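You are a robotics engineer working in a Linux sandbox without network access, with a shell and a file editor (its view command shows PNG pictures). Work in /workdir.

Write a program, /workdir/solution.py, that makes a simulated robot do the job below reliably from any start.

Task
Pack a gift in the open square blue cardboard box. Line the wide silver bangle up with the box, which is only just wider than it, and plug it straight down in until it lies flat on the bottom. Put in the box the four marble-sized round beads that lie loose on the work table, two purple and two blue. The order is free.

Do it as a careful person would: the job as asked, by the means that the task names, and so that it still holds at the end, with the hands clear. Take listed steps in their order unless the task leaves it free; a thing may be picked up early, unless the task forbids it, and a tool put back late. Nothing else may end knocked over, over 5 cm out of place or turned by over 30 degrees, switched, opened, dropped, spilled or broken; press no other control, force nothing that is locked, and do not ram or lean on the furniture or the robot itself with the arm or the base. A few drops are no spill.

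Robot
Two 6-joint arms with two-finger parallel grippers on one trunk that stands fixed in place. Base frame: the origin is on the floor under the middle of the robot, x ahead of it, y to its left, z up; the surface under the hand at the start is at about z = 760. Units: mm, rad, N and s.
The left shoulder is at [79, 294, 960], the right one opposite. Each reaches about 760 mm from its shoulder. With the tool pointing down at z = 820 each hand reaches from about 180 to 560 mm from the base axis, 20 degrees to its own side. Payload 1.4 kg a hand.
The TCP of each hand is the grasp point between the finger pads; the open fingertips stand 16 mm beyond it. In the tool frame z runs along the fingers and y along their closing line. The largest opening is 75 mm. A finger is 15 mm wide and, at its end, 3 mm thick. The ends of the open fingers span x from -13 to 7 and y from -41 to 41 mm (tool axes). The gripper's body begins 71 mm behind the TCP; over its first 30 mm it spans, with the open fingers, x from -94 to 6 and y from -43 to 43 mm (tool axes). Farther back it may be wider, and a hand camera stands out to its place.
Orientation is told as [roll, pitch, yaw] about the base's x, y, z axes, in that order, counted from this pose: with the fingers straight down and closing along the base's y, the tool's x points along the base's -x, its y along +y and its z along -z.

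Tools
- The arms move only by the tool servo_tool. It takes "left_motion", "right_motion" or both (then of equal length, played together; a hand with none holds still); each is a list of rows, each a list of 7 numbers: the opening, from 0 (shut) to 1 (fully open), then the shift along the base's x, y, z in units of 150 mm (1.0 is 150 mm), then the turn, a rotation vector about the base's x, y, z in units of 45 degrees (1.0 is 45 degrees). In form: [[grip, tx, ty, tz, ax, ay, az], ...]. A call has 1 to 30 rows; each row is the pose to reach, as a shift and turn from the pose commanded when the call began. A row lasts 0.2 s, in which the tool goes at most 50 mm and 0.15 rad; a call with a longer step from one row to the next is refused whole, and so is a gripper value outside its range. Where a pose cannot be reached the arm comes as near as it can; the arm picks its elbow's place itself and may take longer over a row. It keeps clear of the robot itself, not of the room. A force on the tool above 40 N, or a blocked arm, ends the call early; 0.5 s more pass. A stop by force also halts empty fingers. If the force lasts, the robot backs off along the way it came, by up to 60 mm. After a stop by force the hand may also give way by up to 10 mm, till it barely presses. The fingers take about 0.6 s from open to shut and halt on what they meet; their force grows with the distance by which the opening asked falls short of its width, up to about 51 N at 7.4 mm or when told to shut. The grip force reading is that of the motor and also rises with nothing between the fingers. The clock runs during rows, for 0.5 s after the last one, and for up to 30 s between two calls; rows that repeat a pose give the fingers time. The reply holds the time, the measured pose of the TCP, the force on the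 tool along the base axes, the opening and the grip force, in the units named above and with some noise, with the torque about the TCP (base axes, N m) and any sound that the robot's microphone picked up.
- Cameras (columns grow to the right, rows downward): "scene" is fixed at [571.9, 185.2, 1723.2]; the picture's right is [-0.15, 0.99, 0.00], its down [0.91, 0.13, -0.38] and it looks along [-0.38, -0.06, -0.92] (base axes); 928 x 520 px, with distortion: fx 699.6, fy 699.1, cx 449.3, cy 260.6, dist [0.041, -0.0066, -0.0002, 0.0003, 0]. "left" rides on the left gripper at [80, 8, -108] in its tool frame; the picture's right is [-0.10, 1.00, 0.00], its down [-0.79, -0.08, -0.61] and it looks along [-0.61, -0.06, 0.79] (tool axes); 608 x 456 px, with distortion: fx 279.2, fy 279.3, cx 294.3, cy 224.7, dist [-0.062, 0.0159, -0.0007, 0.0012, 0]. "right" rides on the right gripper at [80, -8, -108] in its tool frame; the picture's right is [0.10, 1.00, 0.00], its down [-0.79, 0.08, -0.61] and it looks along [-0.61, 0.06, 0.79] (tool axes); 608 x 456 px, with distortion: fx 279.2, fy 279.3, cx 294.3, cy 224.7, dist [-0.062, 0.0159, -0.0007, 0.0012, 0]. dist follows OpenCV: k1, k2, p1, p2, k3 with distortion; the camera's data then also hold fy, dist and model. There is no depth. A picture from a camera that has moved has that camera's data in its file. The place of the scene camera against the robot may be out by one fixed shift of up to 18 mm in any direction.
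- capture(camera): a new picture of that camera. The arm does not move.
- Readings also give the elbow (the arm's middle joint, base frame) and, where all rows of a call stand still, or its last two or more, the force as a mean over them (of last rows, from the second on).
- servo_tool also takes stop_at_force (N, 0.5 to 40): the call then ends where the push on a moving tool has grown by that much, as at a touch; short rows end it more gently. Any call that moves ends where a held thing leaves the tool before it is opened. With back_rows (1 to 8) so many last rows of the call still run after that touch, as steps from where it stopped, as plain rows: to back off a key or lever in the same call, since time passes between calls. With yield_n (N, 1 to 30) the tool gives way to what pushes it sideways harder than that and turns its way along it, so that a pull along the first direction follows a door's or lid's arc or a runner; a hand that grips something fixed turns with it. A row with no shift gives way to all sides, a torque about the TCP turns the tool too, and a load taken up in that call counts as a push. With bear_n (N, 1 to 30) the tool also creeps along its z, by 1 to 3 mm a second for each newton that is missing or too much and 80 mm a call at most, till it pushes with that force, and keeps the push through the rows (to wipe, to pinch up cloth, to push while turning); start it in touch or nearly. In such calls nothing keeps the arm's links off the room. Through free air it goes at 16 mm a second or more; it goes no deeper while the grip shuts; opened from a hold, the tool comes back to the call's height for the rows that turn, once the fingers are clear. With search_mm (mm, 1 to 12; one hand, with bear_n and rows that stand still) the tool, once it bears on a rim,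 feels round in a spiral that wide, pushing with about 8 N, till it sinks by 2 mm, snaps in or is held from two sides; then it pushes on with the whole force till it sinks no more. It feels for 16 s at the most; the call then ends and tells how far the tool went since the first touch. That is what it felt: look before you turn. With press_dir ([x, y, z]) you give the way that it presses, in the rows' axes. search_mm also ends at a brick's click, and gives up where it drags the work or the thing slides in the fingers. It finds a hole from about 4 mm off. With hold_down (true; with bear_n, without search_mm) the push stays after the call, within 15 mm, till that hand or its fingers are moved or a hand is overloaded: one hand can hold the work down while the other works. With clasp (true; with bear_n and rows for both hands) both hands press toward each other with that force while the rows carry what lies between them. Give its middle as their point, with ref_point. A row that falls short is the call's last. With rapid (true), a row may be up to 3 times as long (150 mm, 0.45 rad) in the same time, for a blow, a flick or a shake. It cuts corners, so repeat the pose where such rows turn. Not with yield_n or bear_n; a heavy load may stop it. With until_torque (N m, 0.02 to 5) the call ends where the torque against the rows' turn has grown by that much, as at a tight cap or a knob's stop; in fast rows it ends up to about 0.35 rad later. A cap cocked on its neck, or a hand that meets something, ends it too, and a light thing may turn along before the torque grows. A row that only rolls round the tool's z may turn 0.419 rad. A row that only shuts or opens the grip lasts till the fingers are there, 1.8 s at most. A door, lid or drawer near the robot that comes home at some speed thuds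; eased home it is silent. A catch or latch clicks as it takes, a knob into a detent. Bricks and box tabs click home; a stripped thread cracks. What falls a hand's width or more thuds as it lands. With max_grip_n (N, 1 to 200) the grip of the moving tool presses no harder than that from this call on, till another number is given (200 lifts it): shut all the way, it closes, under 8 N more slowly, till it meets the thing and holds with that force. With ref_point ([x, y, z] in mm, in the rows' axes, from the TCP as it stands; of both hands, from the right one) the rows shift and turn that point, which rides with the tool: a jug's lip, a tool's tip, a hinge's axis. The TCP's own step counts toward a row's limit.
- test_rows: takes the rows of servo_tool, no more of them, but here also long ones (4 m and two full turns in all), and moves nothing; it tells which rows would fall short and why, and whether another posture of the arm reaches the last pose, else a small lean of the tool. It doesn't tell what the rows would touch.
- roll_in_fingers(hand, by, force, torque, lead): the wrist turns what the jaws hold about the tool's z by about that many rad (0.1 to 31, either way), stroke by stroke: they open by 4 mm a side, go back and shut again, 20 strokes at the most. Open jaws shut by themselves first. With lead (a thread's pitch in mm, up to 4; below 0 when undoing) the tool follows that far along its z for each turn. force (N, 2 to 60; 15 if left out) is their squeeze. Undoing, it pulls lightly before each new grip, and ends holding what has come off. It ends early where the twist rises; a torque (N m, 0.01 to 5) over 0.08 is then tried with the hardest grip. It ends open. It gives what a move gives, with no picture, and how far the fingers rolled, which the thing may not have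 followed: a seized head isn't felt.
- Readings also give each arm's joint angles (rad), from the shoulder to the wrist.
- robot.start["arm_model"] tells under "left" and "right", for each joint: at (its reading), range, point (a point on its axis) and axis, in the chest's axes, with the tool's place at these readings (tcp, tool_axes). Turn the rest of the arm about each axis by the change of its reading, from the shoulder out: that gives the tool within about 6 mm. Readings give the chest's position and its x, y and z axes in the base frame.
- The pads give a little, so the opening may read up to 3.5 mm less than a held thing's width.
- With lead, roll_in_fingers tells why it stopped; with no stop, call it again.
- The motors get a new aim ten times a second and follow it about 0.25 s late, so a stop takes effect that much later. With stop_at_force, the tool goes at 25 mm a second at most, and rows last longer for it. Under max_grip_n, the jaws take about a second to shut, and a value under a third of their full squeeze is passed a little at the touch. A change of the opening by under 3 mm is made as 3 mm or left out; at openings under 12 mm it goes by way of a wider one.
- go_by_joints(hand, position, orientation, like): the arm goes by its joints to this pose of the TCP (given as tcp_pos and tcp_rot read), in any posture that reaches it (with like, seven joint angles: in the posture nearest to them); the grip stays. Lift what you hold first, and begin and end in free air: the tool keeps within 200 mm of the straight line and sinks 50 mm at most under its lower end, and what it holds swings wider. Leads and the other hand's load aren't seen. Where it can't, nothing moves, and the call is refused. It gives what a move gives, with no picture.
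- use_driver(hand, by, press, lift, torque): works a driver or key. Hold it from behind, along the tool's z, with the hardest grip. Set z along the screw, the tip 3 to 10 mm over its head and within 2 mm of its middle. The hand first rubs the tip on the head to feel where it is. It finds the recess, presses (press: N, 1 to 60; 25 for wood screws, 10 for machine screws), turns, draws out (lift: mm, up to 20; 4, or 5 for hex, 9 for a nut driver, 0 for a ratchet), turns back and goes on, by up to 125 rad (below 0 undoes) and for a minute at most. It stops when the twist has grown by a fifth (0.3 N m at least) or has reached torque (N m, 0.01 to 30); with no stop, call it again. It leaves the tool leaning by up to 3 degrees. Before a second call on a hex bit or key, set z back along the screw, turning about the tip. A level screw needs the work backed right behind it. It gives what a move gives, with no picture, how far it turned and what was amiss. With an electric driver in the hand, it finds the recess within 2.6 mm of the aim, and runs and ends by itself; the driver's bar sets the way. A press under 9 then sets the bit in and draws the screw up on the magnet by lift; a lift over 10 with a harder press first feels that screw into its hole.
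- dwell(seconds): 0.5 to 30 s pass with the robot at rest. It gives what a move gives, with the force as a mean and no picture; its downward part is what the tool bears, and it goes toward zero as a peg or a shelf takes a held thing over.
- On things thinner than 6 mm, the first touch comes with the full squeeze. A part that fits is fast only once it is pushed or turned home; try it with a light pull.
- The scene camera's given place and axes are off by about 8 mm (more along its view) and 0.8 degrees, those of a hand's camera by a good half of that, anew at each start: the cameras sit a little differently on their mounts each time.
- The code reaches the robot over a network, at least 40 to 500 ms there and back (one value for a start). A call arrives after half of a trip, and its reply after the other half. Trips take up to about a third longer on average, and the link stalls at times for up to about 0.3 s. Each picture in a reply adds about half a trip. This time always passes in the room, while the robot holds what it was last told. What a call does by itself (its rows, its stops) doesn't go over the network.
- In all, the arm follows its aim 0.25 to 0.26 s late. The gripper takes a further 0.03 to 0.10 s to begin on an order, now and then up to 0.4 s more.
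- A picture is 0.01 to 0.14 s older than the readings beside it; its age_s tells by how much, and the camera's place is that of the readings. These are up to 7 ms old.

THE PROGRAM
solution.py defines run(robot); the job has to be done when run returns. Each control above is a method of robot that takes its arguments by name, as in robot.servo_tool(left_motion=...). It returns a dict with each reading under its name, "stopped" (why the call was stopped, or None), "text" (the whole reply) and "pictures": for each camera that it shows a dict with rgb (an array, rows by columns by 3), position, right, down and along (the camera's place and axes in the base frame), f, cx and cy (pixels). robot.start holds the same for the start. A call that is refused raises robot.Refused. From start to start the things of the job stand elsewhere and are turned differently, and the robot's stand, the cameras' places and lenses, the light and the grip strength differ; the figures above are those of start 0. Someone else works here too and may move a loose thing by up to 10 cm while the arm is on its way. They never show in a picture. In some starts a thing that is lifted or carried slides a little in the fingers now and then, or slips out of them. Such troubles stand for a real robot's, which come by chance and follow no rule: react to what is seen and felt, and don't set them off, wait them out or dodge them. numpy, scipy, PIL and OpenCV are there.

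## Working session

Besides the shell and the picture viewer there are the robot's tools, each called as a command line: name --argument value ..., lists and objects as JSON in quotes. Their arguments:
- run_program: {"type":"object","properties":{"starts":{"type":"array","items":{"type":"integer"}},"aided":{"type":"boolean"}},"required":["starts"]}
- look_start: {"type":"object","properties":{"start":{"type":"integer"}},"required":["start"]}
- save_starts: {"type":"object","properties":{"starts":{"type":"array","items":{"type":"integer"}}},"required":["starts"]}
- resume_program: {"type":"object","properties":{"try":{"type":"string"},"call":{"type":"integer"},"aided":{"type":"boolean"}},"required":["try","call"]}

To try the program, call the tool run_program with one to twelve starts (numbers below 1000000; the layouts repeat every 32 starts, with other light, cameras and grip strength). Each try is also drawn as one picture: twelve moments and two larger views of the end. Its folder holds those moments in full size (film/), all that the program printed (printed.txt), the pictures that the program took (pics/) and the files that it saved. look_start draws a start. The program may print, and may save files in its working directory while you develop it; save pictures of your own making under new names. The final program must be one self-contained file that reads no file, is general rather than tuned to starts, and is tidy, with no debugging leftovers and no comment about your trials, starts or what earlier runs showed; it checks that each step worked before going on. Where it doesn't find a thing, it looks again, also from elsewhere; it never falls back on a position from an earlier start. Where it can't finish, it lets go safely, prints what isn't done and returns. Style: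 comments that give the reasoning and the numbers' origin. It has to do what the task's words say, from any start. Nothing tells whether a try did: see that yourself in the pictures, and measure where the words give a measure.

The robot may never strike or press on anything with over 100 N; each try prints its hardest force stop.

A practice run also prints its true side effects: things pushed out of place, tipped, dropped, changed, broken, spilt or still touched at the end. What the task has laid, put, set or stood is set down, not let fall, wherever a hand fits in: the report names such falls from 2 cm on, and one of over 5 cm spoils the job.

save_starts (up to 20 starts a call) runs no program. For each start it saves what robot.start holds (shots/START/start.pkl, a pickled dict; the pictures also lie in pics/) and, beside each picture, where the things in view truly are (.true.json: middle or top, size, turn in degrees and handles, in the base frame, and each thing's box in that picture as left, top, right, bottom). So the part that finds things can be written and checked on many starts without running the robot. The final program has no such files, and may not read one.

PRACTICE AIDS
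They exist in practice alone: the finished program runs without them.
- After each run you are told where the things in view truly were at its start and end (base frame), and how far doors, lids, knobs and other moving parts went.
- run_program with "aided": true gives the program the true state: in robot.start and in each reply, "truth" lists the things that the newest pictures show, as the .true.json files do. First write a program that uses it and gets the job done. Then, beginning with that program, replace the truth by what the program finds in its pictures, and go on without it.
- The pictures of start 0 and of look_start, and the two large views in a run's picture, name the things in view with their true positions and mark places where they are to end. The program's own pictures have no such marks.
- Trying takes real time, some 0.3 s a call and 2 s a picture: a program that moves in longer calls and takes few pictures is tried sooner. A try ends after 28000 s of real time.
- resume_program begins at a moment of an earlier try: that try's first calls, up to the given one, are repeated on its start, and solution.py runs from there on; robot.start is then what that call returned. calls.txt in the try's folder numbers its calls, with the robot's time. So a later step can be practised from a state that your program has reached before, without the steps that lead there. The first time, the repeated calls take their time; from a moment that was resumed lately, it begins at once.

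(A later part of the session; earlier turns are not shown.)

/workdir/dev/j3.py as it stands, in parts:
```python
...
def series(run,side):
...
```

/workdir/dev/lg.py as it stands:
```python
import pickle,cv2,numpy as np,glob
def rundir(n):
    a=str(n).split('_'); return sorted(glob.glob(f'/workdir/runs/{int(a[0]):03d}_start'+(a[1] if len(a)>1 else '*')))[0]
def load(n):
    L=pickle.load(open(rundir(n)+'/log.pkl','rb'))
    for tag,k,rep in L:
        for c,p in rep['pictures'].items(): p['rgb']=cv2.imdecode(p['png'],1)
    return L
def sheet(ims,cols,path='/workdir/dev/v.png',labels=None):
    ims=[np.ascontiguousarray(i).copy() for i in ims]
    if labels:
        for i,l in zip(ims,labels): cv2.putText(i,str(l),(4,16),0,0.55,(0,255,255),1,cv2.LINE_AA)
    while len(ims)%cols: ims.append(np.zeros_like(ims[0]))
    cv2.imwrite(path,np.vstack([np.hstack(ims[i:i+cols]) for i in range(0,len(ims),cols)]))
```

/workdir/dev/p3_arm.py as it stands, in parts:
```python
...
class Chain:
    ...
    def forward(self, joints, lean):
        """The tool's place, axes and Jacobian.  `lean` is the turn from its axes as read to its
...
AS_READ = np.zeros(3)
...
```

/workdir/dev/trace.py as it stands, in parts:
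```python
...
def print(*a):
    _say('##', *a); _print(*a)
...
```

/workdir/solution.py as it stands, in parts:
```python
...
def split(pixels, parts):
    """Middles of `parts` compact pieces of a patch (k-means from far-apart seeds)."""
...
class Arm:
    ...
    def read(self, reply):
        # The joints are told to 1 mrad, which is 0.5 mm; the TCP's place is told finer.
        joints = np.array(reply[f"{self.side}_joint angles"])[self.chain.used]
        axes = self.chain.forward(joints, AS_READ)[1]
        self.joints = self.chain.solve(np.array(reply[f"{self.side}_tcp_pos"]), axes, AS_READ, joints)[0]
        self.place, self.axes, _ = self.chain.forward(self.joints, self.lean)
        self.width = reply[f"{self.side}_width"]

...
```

```bash
cd /workdir/dev && python3 - <<'E'
import pickle
for run,ns in (('012_start1',(32,36,37)),('012_start0',range(28,40))):
    L=pickle.load(open(f'../runs/{run}/trace.pkl','rb'))['log']
    for e in L[1:]:
        if e[1] in ns and e[0]=='servo_tool':
            k=e[2]; rows=k.get('left_motion') or k.get('right_motion')
            if run.endswith('0') and 'stop_at_force' not in k: continue
            print(run,e[1],{a:b for a,b in k.items() if 'motion' not in a},len(rows),[round(x,3) for x in rows[-1]]); print(e[3]['text'][:700]); print()
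E
python3 tt.py 12_0 24 45; cat ../runs/012_start1/calls.txt | sed -n 34,40p
```

```text
012_start1 32 {} 6 [1.0, -0.009, 0.008, -0.129, 0.003, 0.006, -0.001]
t: 49.2
left_tcp_pos: [415.5, 58.1, 810.5]
left_tcp_rot: [-0.011, 0.09, -0.595]
left_force: [1.5, -1.1, 4.9]
left_ft_torque: [-0.1, -0.28, -0.03]
left_width: 50.4
left_grasp_force: 0.1
left_joint angles: [0.593, 1.042, 0.0, 0.956, 1.234, 1.56, -0.002]
left_elbow: [266.2, 160.9, 1093.0]
right_tcp_pos: [239.8, -514.9, 948.8]
right_tcp_rot: [-0.005, 0.005, -0.873]
right_force: [-2.8, 3.8, -2.2]
right_ft_torque: [-0.02, 0.04, -0.04]
right_width: 74.9
right_grasp_force: 0.1
right_joint angles: [-0.871, 0.209, 0.0, 1.719, 1.218, 1.576, 0.002]
right_elbow: [108.0, -357.0, 1218.0]
left joints allow a turn about the tool's z of: [2.094, -2.094]
chest position: [-0.1, -0.1, 960.0]
chest axes: [[1.0, 0

012_start1 36 {'stop_at_force': 24.0} 15 [1.0, -0.029, 0.011, -0.458, 0.003, 0.003, 0.0]
t: 55.4
left_tcp_pos: [414.5, 58.8, 808.1]
left_tcp_rot: [0.002, 0.089, -0.592]
left_force: [-0.7, 1.5, 19.3]
left_ft_torque: [-0.32, -0.85, -0.01]
left_width: 50.4
left_grasp_force: 0.0
left_joint angles: [0.597, 1.035, 0.0, 0.981, 1.215, 1.573, 0.005]
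left_elbow: [264.0, 161.0, 1094.9]
right_tcp_pos: [239.8, -514.9, 948.8]
right_tcp_rot: [-0.005, 0.005, -0.873]
right_force: [-2.6, 2.8, -1.4]
right_ft_torque: [-0.05, 0.01, -0.05]
right_width: 74.9
right_grasp_force: 0.2
right_joint angles: [-0.871, 0.209, 0.0, 1.719, 1.218, 1.576, 0.002]
right_elbow: [108.0, -357.0, 1218.0]
left joints allow a turn about the tool's z of: [2.094, -2.094]
chest position: [-0.4, -0.1, 960.0]
chest axes: [[1.0,

012_start1 37 {} 1 [0.456, 0.0, 0.0, 0.0, 0.0, 0.0, 0.0]
t: 56.7
left_tcp_pos: [412.7, 61.2, 785.9]
left_tcp_rot: [0.007, 0.115, -0.59]
left_force: [0.5, -0.3, 0.2]
left_mean force: [-2.18, 1.44, 16.03]
left_ft_torque: [0.01, 0.07, 0.03]
left_width: 34.3
left_grasp_force: 0.0
left_joint angles: [0.597, 1.084, 0.0, 0.984, 1.189, 1.576, 0.007]
left_elbow: [268.9, 158.0, 1084.1]
right_tcp_pos: [240.1, -514.8, 948.9]
right_tcp_rot: [-0.007, 0.004, -0.873]
right_force: [1.0, 0.8, 0.6]
right_mean force: [-1.37, 3.1, -1.53]
right_ft_torque: [-0.01, 0.01, -0.02]
right_width: 74.9
right_grasp_force: 0.1
right_joint angles: [-0.869, 0.208, 0.0, 1.719, 1.218, 1.578, 0.002]
right_elbow: [108.0, -357.0, 1218.0]
left joints allow a turn about the tool's z of: [

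[24] left TRUE ban(437,154,770/0) box(299,93,773/0) | Ring [434.1 155 776.6] lean [-0.4 -0.2] 0.21
[25] t=40 l to [430.5 156.1 821.5] rpy [0 0 -21.2] err [-1 0.5 -4.4] F [-0.8, 0.8, -4.1] w 49.8
[26] t=43 l to [294.8 97.3 822.3] rpy [0 0 -40.8] err [1.1 0.6 2] F [3.6, -2.1, -2.5] w 49.8
[27] left TRUE ban(301,93,812/0) box(299,93,773/0) | Ring [298.8 95.6 819.1] lean [-1.9 1.5] 0.28 | Box [296.4 95.6 759.1] yaw 24.2 lean [-0.1 -0.4] 0.95
[28] t=44 l to [293.3 97.5 817.3] rpy [0 0 -40.8] err [-0.4 1.3 0.4] F [-1.0, 2.0, -1.2] w 49.8
[29] left TRUE ban(299,93,806/0) box(299,93,773/0) | Ring [296 96.5 812.3] lean [-1.5 1.7] 0.30 | Box [295.8 95.6 758.9] yaw 24.1 lean [0.3 0] 0.95
[30] t=46 l to [293.1 97.8 814.2] rpy [0 0 -40.8] err [0.7 0 1.8] F [-4.0, 3.6, 0.6] w 49.8
[31] left TRUE ban(300,92,804/0) box(299,93,773/0) | Ring [296.7 95.6 811] lean [-1.5 1.6] 0.31 | Box [295.8 95.5 758.7] yaw 24.0 lean [0.2 0.1] 0.96
[32] t=48 l to [293.1 97.7 811.5] rpy [0 0 -40.8] err [0.7 -0.3 1.6] F [-2.0, 1.5, -0.2] w 49.8
[33] left TRUE ban(300,92,802/0) box(299,93,773/0) | Ring [296.8 95.3 808.2] lean [-1.8 1.6] 0.32 | Box [296 95.4 758.6] yaw 24.0 lean [-0 0.1] 0.97
[34] t=49 l to [293.1 97.6 810.2] rpy [0 0 -40.8] err [1 -1 1.3] F [-0.9, 1.2, -0.3] w 49.8
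[35] left TRUE ban(300,92,800/0) box(299,93,773/0) | Ring [297.1 94.5 806.6] lean [-1.8 1.5] 0.34 | Box [295.9 95.1 758.7] yaw 24.1 lean [-0.1 0] 0.96
[36] t=51 l to [292.9 97.3 821.8] rpy [0 0 -40.8] err [-0.7 1 -0.4] F [-0.2, 0.6, -3.8] w 49.8
[37] left TRUE ban(298,93,809/1) box(299,93,773/0) | Ring [295.1 96.1 816.3] lean [-1.2 1] 0.30 | Box [295.8 95.5 759.4] yaw 24.0 lean [0.1 0] 0.95
[38] t=52 l to [292.9 97.7 817.4] rpy [0 0 -40.8] err [1.7 0.6 1.4] F [-2.6, 1.4, 1.0] w 50.0
[39] left TRUE ban(299,92,806/0) box(299,93,773/0) | Ring [297.7 96.1 813.6] lean [-1.9 1.7] 0.30 | Box [297.4 96.8 759.5] yaw 24.4 lean [-0.2 0] 0.95
[40] t=54 l to [294.2 99.1 815] rpy [0 0 -40.8] err [0.4 -0.1 0.4] F [-0.4, -1.1, 1.2] w 50.0
[41] left TRUE ban(299,92,804/0) box(299,93,773/0) | Ring [297.6 96.8 810.3] lean [-1.4 1.3] 0.30 | Box [297.2 96.9 758.6] yaw 24.3 lean [0.1 0] 0.94
[42] t=56 l to [294.3 99.1 811.7] rpy [0 0 -40.8] err [-0.4 0.1 1] F [-0.5, 1.1, 1.0] w 50.0
[43] left TRUE ban(299,93,801/0) box(299,93,773/0) | Ring [296.9 97 807.5] lean [-1.3 1.1] 0.33 | Box [296.7 96.9 758.7] yaw 24.2 lean [0.3 0] 0.94
[44] t=58 l to [293.9 99.2 796.7] rpy [0.2 -0 -40.9] err [0 -0.1 5.2] F [-1.5, 1.8, 3.7] w 50.0
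[45] left TRUE ban(299,93,791/0) box(299,93,773/0) | Ring [296.8 97 796.8] lean [-1.6 1.7] 0.35 | Box [297.1 96.8 758.2] yaw 24.4 lean [-0.7 0.1] 0.95
34 51.0 s servo_tool
35 51.2 s capture
36 55.4 s servo_tool
37 56.7 s servo_tool
38 58.8 s servo_tool
39 60.1 s servo_tool
40 61.2 s servo_tool
```

```bash
cd /workdir && ls dev; grep -l search_mm -r . --include=*.py --include=*.txt | head; ls runs/012_start1; cd dev; python3 show.py 12_1 31 33 35 43 -r -n 2 -z 1.6 60 60 560 400
```

```text
a1.py
a2.py
base.py
e1.py
e2.py
e3.py
j1.py
j2.py
j3.py
kin0.py
lg.py
m0.png
m1.png
m2.png
m3.png
mk.sh
only_bangle.py
p1_head.py
p2_vision.py
p3_arm.py
p4_job.py
show.py
summ.py
t1.py
t10.py
t11.py
t12.py
t13.py
t14.py
t2.py
t3.py
t4.py
t5.py
t6.py
t7.py
t8.py
t9.py
tr.py
trace.py
tt.py
v.png
v2.png
v3.png
vis0.py
x1.py
x2.py
x3.py
calls.txt
film
film.png
pics
printed.txt
solution.py
trace.pkl
trace.txt
```

View /workdir/dev/v.png

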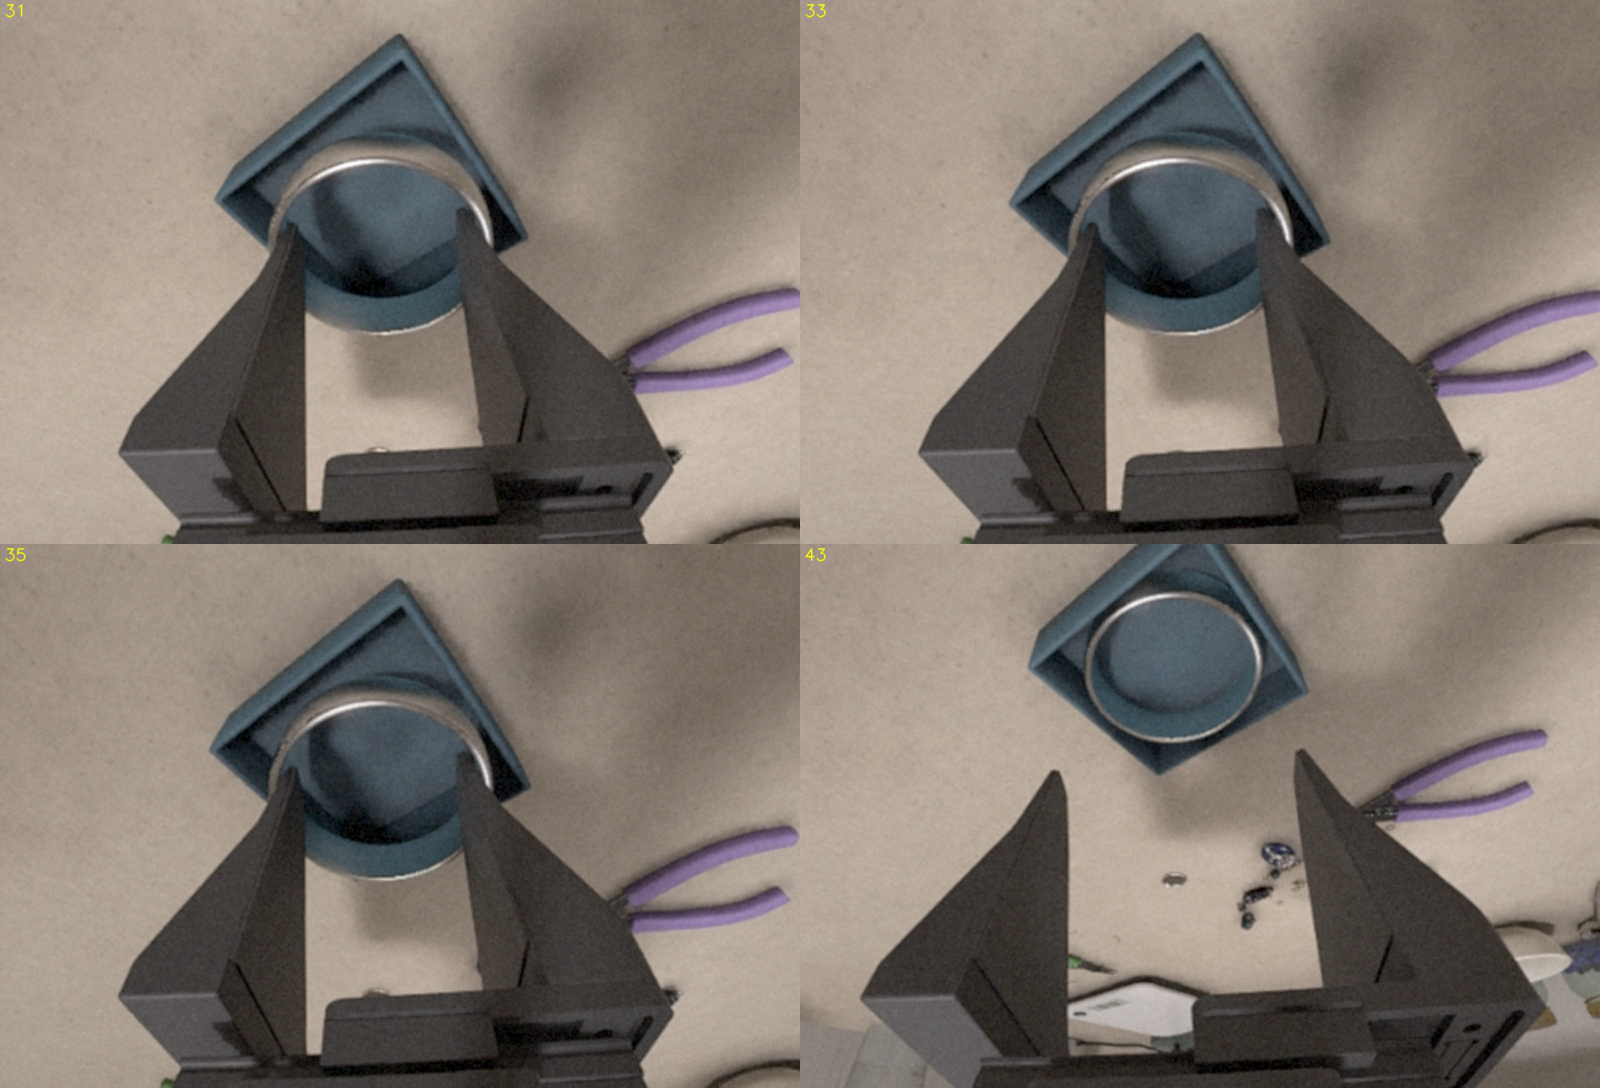

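```bash
cd /workdir/dev && cat > x4.py <<'E'
import numpy as np
def show(robot, side, r, label):
    c = robot.capture(camera=side)
    T = ' '.join('%s(%d,%d,%d/%d)' % (t['name'].split()[-1][:3], *t['centre'], t.get('tilt', 0)) for t in c.get('truth', []) if 'bangle' in t['name'] or 'gift' in t['name'])
    extra = [l for l in r['text'].split('\n') if not l.startswith(('left_', 'right_', 'chest', 't:', 'left joints', 'right joints'))]
    print(label, 't', r['t'], r[side + '_tcp_pos'], r[side + '_tcp_rot'], 'F', r[side + '_force'], r[side + '_ft_torque'], 'w', r[side + '_width'], T, r['stopped'], extra)
def run(robot):
    s = 'left'
    show(robot, s, robot.start, 'begin')
    r = robot.servo_tool(left_motion=[[1, 0, 0, 0, 0, 0, 0]] * 3, bear_n=20, search_mm=5, press_dir=[0, 0, -1]); show(robot, s, r, 'search')
    r = robot.servo_tool(left_motion=[[1, 0, 0, 0, 0, 0, 0]] * 3); show(robot, s, r, 'still')
    r = robot.servo_tool(left_motion=[[1, 0, 0, 0, 0, 0, 0]] * 20, bear_n=30, press_dir=[0, 0, -1]); show(robot, s, r, 'bear')
    r = robot.servo_tool(left_motion=[[1, 0, 0, 0, 0, 0, 0]] * 3); show(robot, s, r, 'still')
E
cp x4.py ../solution.py
```

```text
(no output)
```

resume_program --try "012_start1" --call 31 --aided true

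```text
start 1: the program ran to its end; ended at 75 s after 9 calls; force stops 0; side effects: bangle is still touched; bangle does not stay where it was left; picture: runs/013_start1/film.png
truly, at the start (base frame, mm): silver bangle middle [380.0, 260.0, 769.0], turned 3.0 degrees; gift box middle [414.0, 48.0, 773.0], turned -94.0 degrees; large amethyst bead middle [313.0, -301.0, 768.0], turned 20.0 degrees; large amethyst bead middle [266.0, 387.0, 768.0], turned 56.0 degrees; large lapis bead middle [296.0, -238.0, 768.0], turned -101.0 degrees; large lapis bead middle [287.0, -132.0, 768.0], turned -18.0 degrees; round pendant blank middle [566.0, -82.0, 761.0], turned -90.0 degrees; peacock pendant middle [588.0, -3.0, 766.0], turned -90.0 degrees; chain-nose pliers middle [580.0, 97.0, 764.0], turned -90.0 degrees; round-nose pliers handle middle [589.0, -265.0, 764.0], turned to -0.0 degrees (shut 17.0, open 0.0); stone bead link middle [609.0, -18.0, 764.0], turned -90.0 degrees; wire-wrapped silk bead middle [626.0, -44.0, 765.0], turned -91.0 degrees; stone bead link middle [609.0, 13.0, 764.0], turned 90.0 degrees; stone bead link middle [639.0, -68.0, 764.0], turned 174.0 degrees; round-nose pliers middle [613.0, -292.0, 764.0], turned 28.0 degrees; howlite bead middle [560.0, -355.0, 764.0], turned 4.0 degrees
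truly, at the end (base frame, mm): silver bangle middle [419.0, 46.0, 790.0], turned -26.0 degrees; gift box middle [417.0, 46.0, 773.0], turned -93.0 degrees; large amethyst bead middle [313.0, -301.0, 768.0], turned 20.0 degrees; large amethyst bead middle [266.0, 387.0, 768.0], turned 56.0 degrees; large lapis bead middle [296.0, -238.0, 768.0], turned -101.0 degrees; chain-nose pliers middle [580.0, 97.0, 764.0], turned -90.0 degrees; peacock pendant middle [588.0, -3.0, 766.0], turned -90.0 degrees; round pendant blank middle [566.0, -82.0, 761.0], turned -90.0 degrees; chain-nose pliers handle middle [616.0, 105.0, 764.0], turned to -0.0 degrees (shut 17.0, open 0.0); wire-wrapped silk bead middle [626.0, -44.0, 765.0], turned -91.0 degrees; wire-wrapped silk bead middle [694.0, 60.0, 765.0], turned -79.0 degrees; round-nose pliers handle middle [589.0, -265.0, 764.0], turned to -0.0 degrees (shut 17.0, open 0.0); leather polishing block middle [570.0, -530.0, 772.0], turned -20.0 degrees; round-nose pliers middle [613.0, -292.0, 764.0], turned 28.0 degrees; howlite bead middle [560.0, -355.0, 764.0], turned 4.0 degrees
truly, parts that move: round-nose pliers handle turns from 17 (shut) to 0 (open) degrees: -0 at the start, -0 to -0 on the way, -0 at the end; chain-nose pliers handle turns from 17 (shut) to 0 (open) degrees: -0 at the start, -0 to -0 on the way, -0 at the end; flat-nose pliers handle turns from 17 (shut) to 0 (open) degrees: -0 at the start, -0 to -0 on the way, -0 at the end
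begin t 47.0 [413.9, 58.3, 815.6] [-0.012, 0.101, -0.595] F [-5.9, 4.9, -1.5] [-0.05, -0.01, 0.0] w 50.4 ban(416,48,799/1) box(414,48,773/0) None ['taken']
search t 66.6 [412.8, 60.1, 802.6] [0.035, -0.023, -0.606] F [-1.2, -1.6, 10.5] [0.03, -0.81, 0.01] w 50.4 ban(417,46,790/8) box(414,47,773/0) None ['the left tool went since the first touch: [-3.4, 0.2, -5.1]']
still t 68.2 [413.0, 60.2, 802.5] [0.035, -0.023, -0.604] F [-1.5, -2.6, 11.1] [0.01, -0.83, -0.01] w 50.4 ban(417,46,790/8) box(414,47,773/0) None []
bear t 73.2 [413.6, 60.7, 797.2] [0.037, -0.014, -0.604] F [-5.6, 1.2, 29.7] [-0.1, -1.3, -0.04] w 50.4 ban(419,46,790/8) box(416,46,773/0) None []
still t 74.9 [414.6, 60.6, 796.8] [0.039, -0.017, -0.604] F [-5.5, 1.4, 28.1] [-0.08, -1.3, -0.02] w 50.4 ban(419,46,790/9) box(417,46,773/0) None []
```

```bash
cd /workdir/dev && python3 - <<'E'
s=open('x4.py').read()
s=s[:s.index('def run')]
open('xh.py','w').write(s)
open('../solution.py','w').write(s+'''
def run(robot):
    s = 'left'
    show(robot, s, robot.start, 'begin')
    def mv(x, y, z, n=4, **k):
        r = robot.servo_tool(left_motion=[[1, x*f/150, y*f/150, z*f/150, 0, 0, 0] for f in np.arange(1, n+1)/n], **k); show(robot, s, r, f'mv {x} {y} {z}')
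    mv(0, 0, -10)
    for i in range(6): mv(-4, 0, 0)
''')
E
```

```text
(no output)
```

resume_program --try "012_start1" --call 33 --aided true

```text
start 1: the program ran to its end; ended at 63 s after 15 calls; force stops 0; side effects: bangle is still touched; bangle does not stay where it was left; picture: runs/014_start1/film.png
truly, at the start (base frame, mm): silver bangle middle [380.0, 260.0, 769.0], turned 3.0 degrees; gift box middle [414.0, 48.0, 773.0], turned -94.0 degrees; large amethyst bead middle [313.0, -301.0, 768.0], turned 20.0 degrees; large amethyst bead middle [266.0, 387.0, 768.0], turned 56.0 degrees; large lapis bead middle [296.0, -238.0, 768.0], turned -101.0 degrees; large lapis bead middle [287.0, -132.0, 768.0], turned -18.0 degrees; round pendant blank middle [566.0, -82.0, 761.0], turned -90.0 degrees; peacock pendant middle [588.0, -3.0, 766.0], turned -90.0 degrees; chain-nose pliers middle [580.0, 97.0, 764.0], turned -90.0 degrees; round-nose pliers handle middle [589.0, -265.0, 764.0], turned to -0.0 degrees (shut 17.0, open 0.0); stone bead link middle [609.0, -18.0, 764.0], turned -90.0 degrees; wire-wrapped silk bead middle [626.0, -44.0, 765.0], turned -91.0 degrees; stone bead link middle [609.0, 13.0, 764.0], turned 90.0 degrees; stone bead link middle [639.0, -68.0, 764.0], turned 174.0 degrees; round-nose pliers middle [613.0, -292.0, 764.0], turned 28.0 degrees; howlite bead middle [560.0, -355.0, 764.0], turned 4.0 degrees
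truly, at the end (base frame, mm): silver bangle middle [417.0, 47.0, 791.0], turned -25.0 degrees; gift box middle [415.0, 48.0, 773.0], turned -94.0 degrees; large amethyst bead middle [313.0, -301.0, 768.0], turned 20.0 degrees; large amethyst bead middle [266.0, 387.0, 768.0], turned 56.0 degrees; large lapis bead middle [296.0, -238.0, 768.0], turned -101.0 degrees; chain-nose pliers middle [580.0, 97.0, 764.0], turned -90.0 degrees; peacock pendant middle [588.0, -3.0, 766.0], turned -90.0 degrees; round pendant blank middle [566.0, -82.0, 761.0], turned -90.0 degrees; chain-nose pliers handle middle [616.0, 105.0, 764.0], turned to -0.0 degrees (shut 17.0, open 0.0); wire-wrapped silk bead middle [694.0, 60.0, 765.0], turned -79.0 degrees; round-nose pliers handle middle [589.0, -265.0, 764.0], turned to -0.0 degrees (shut 17.0, open 0.0); leather polishing block middle [570.0, -530.0, 772.0], turned -20.0 degrees; round-nose pliers middle [613.0, -292.0, 764.0], turned 28.0 degrees; howlite bead middle [560.0, -355.0, 764.0], turned 4.0 degrees
truly, parts that move: round-nose pliers handle turns from 17 (shut) to 0 (open) degrees: -0 at the start, -0 to -0 on the way, -0 at the end; chain-nose pliers handle turns from 17 (shut) to 0 (open) degrees: -0 at the start, -0 to -0 on the way, -0 at the end
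begin t 49.4 [415.5, 58.1, 810.4] [-0.011, 0.091, -0.595] F [0.4, 0.3, 2.9] [-0.08, -0.16, 0.02] w 50.4 ban(417,48,794/2) box(414,48,773/0) None ['taken']
mv 0 0 -10 t 51.4 [416.2, 57.9, 809.2] [-0.007, 0.087, -0.595] F [0.7, -0.7, 8.0] [-0.02, -0.36, 0.01] w 50.4 ban(418,48,793/2) box(415,48,773/0) None []
mv -4 0 0 t 53.2 [415.6, 57.8, 808.6] [-0.002, 0.077, -0.595] F [3.0, -2.2, 8.1] [-0.06, -0.37, -0.06] w 50.4 ban(418,48,793/3) box(415,48,773/0) None []
mv -4 0 0 t 55.1 [415.3, 57.8, 808.1] [0.002, 0.07, -0.597] F [3.4, -2.1, 9.4] [-0.03, -0.45, -0.05] w 50.4 ban(418,48,793/4) box(415,48,773/0) None []
mv -4 0 0 t 57.0 [414.5, 58.0, 807.4] [0.011, 0.056, -0.595] F [6.3, -2.3, 7.7] [-0.08, -0.47, -0.08] w 50.4 ban(418,48,792/5) box(416,48,773/0) None []
mv -4 0 0 t 58.8 [413.7, 57.8, 806.6] [0.018, 0.045, -0.595] F [5.5, -1.3, 7.2] [-0.06, -0.45, -0.11] w 50.4 ban(418,48,792/5) box(415,48,773/0) None []
mv -4 0 0 t 60.7 [413.1, 58.2, 806.1] [0.019, 0.035, -0.595] F [5.5, -1.5, 7.3] [-0.09, -0.42, -0.09] w 50.4 ban(417,47,791/6) box(415,48,773/0) None []
mv -4 0 0 t 62.5 [412.2, 58.2, 805.3] [0.024, 0.028, -0.595] F [4.8, -1.2, 7.2] [-0.09, -0.46, -0.05] w 50.4 ban(417,47,791/7) box(415,48,773/0) None []
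```

```bash
cd /workdir/dev && cat j3.py lg.py
```

```text
"""per-joint command vs reading, from a trace log"""
import sys,pickle
from lg import rundir
exec(open('p1_head.py').read()+open('p2_vision.py').read()+open('p3_arm.py').read())
np.set_printoptions(precision=1,suppress=True,linewidth=220)
def series(run,side):
    L=pickle.load(open(rundir(run)+'/trace.pkl','rb'))['log']; st=L[0][1]; ch=Chain(st,side)
    def read(r):
        j=np.array(r[f'{side}_joint angles'])[ch.used]; return ch.solve(np.array(r[f'{side}_tcp_pos']),ch.forward(j,AS_READ)[1],AS_READ,j)[0]
    q=read(st); c=q.copy(); out=[]
    for e in L[1:]:
        if e[0]!='servo_tool' or f'{side}_motion' not in e[2]: continue
        p,A,_=ch.forward(c,AS_READ); cs=[c]
        for r in e[2][f'{side}_motion']: cs.append(ch.solve(p+150*np.array(r[1:4]),turn(np.array(r[4:])*45*DEG)@A,AS_READ,cs[-1])[0])
        q2=read(e[3]); out.append(dict(n=e[1],c0=c,c=cs[-1],cs=cs,q0=q,q=q2,stop=e[3]['stopped'],F=e[3][f'{side}_force'],t=e[3]['t'],ch=ch)); q=q2; c=q if e[3]['stopped'] else cs[-1]
    return out
if __name__=='__main__':
    for o in series(sys.argv[1],sys.argv[2]):
        if int(sys.argv[3])<=o['n']<=int(sys.argv[4]):
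            f=lambda v:' '.join('%6.1f'%x for x in v*1000)
            print('%3d dc'%o['n'],f(o['c']-o['c0']),' dq',f(o['q']-o['q0']),' c-q',f(o['c']-o['q']),'STOP' if o['stop'] else '')
import pickle,cv2,numpy as np,glob
def rundir(n):
    a=str(n).split('_'); return sorted(glob.glob(f'/workdir/runs/{int(a[0]):03d}_start'+(a[1] if len(a)>1 else '*')))[0]
def load(n):
    L=pickle.load(open(rundir(n)+'/log.pkl','rb'))
    for tag,k,rep in L:
        for c,p in rep['pictures'].items(): p['rgb']=cv2.imdecode(p['png'],1)
    return L
def sheet(ims,cols,path='/workdir/dev/v.png',labels=None):
    ims=[np.ascontiguousarray(i).copy() for i in ims]
    if labels:
        for i,l in zip(ims,labels): cv2.putText(i,str(l),(4,16),0,0.55,(0,255,255),1,cv2.LINE_AA)
    while len(ims)%cols: ims.append(np.zeros_like(ims[0]))
    cv2.imwrite(path,np.vstack([np.hstack(ims[i:i+cols]) for i in range(0,len(ims),cols)]))
```

```bash
cd /workdir/dev && cat > j4.py <<'E'
from j3 import *
import glob
for run in ('12_0','12_1','12_2','12_3','11_0','11_1','8_3'):
  for side in ('left',):
    L={e[1]:e[3] for e in pickle.load(open(rundir(run)+'/trace.pkl','rb'))['log'][1:]}
    S=[o for o in series(run,side) if not o['stop']]
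    if len(S)<8: continue
    D=[];T=[]
    for o in S:
        J=o['ch'].forward(o['q'],AS_READ)[2]; r=L[o['n']]
        w=np.r_[np.array(r[side+'_force'])/1000,r[side+'_ft_torque']]
        T.append(J.T@w); D.append(o['q']-o['c'])
    D=np.array(D);T=np.array(T)
    k=[np.polyfit(D[:,j],T[:,j],1) for j in range(6)]
    print(run,side,len(S),'kp',np.array([x[0] for x in k]),'off',np.round([x[1] for x in k],2).tolist(),'res',np.round([np.std(T[:,j]-np.polyval(k[j],D[:,j])) for j in range(6)],2).tolist(),'max d',np.abs(D).max(0)*1000)
    if run=='12_1':
        for o,d,t in zip(S,D,T):
            if o['n'] in (18,30,32,34,36): print(o['n'],d*1000,np.round(t,2).tolist())
E
python3 j4.py
```

```text
12_0 left 30 kp [19.5 56.7 67.1  8.9 -3.2  6.8] off [0.0, 0.38, 0.17, 0.44, -0.02, 0.01] res [0.16, 0.76, 0.89, 0.72, 0.11, 0.05] max d [  6.9  89.8  28.1 101.4   7.8   7.1]
12_1 left 26 kp [30.7 79.2 49.3  5.7  0.9  9.3] off [-0.1, 0.44, 0.07, 0.39, 0.06, -0.03] res [0.21, 1.12, 1.63, 1.18, 0.11, 0.04] max d [  5.7  98.5  47.8 121.8   9.1   8.1]
18 [  2.8 -34.9  -7.4  28.5   5.3  -3. ] [0.05, -2.42, -0.87, 0.58, 0.04, -0.03]
30 [-1.5 -3.4  6.1 -7.3 -3.  -4.5] [-0.2, 1.91, 3.35, 2.69, 0.08, -0.11]
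32 [ -2.2 -24.5 -15.3  18.9  -2.6  -4.4] [0.06, -2.58, -1.71, -0.4, 0.06, -0.02]
34 [ 0.6 -3.  10.5 -9.8 -2.7 -2.9] [-0.37, 2.42, 3.87, 3.02, 0.09, -0.11]
36 [ -0.4 -98.5 -47.8 121.8   6.3  -1.2] [-0.35, -8.56, -3.98, 0.71, 0.36, -0.03]
12_2 left 63 kp [ 0.7  0.4 -1.8  4.5 -1.1  0.8] off [0.02, 0.26, 0.19, -0.19, 0.01, 0.0] res [0.35, 1.13, 1.78, 1.56, 0.11, 0.07] max d [  37.1 1212.6  923.6  298.9   34.    65. ]
12_3 left 17 kp [38.9 23.9 25.1 42.  -2.9  5.3] off [-0.07, 0.44, 0.41, 0.28, 0.05, -0.01] res [0.23, 0.92, 1.48, 1.24, 0.11, 0.04] max d [ 6.3 35.7 23.9 17.7  5.4 11. ]
11_0 left 238 kp [ 31.1 -18.4  81.4 -46.9  -9.2   7.3] off [-0.01, 0.35, 0.53, 0.74, -0.0, -0.0] res [0.2, 0.55, 1.17, 0.98, 0.11, 0.06] max d [11.5 33.  29.5 29.2 10.1  9.4]
11_1 left 200 kp [27.  -2.1 89.5 -2.3 -0.7  7.2] off [-0.06, 0.1, 0.02, 0.1, 0.03, -0.03] res [0.22, 0.85, 1.3, 1.27, 0.12, 0.05] max d [ 7.9 35.2 37.4 31.8 14.3 11.6]Traceback (most recent call last):
  File "/workdir/dev/j4.py", line 5, in <module>
    L={e[1]:e[3] for e in pickle.load(open(rundir(run)+'/trace.pkl','rb'))['log'][1:]}
                                      ~~~~^^^^^^^^^^^^^^^^^^^^^^^^^^^^^^^
FileNotFoundError: [Errno 2] No such file or directory: '/workdir/runs/008_start3/trace.pkl'
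```

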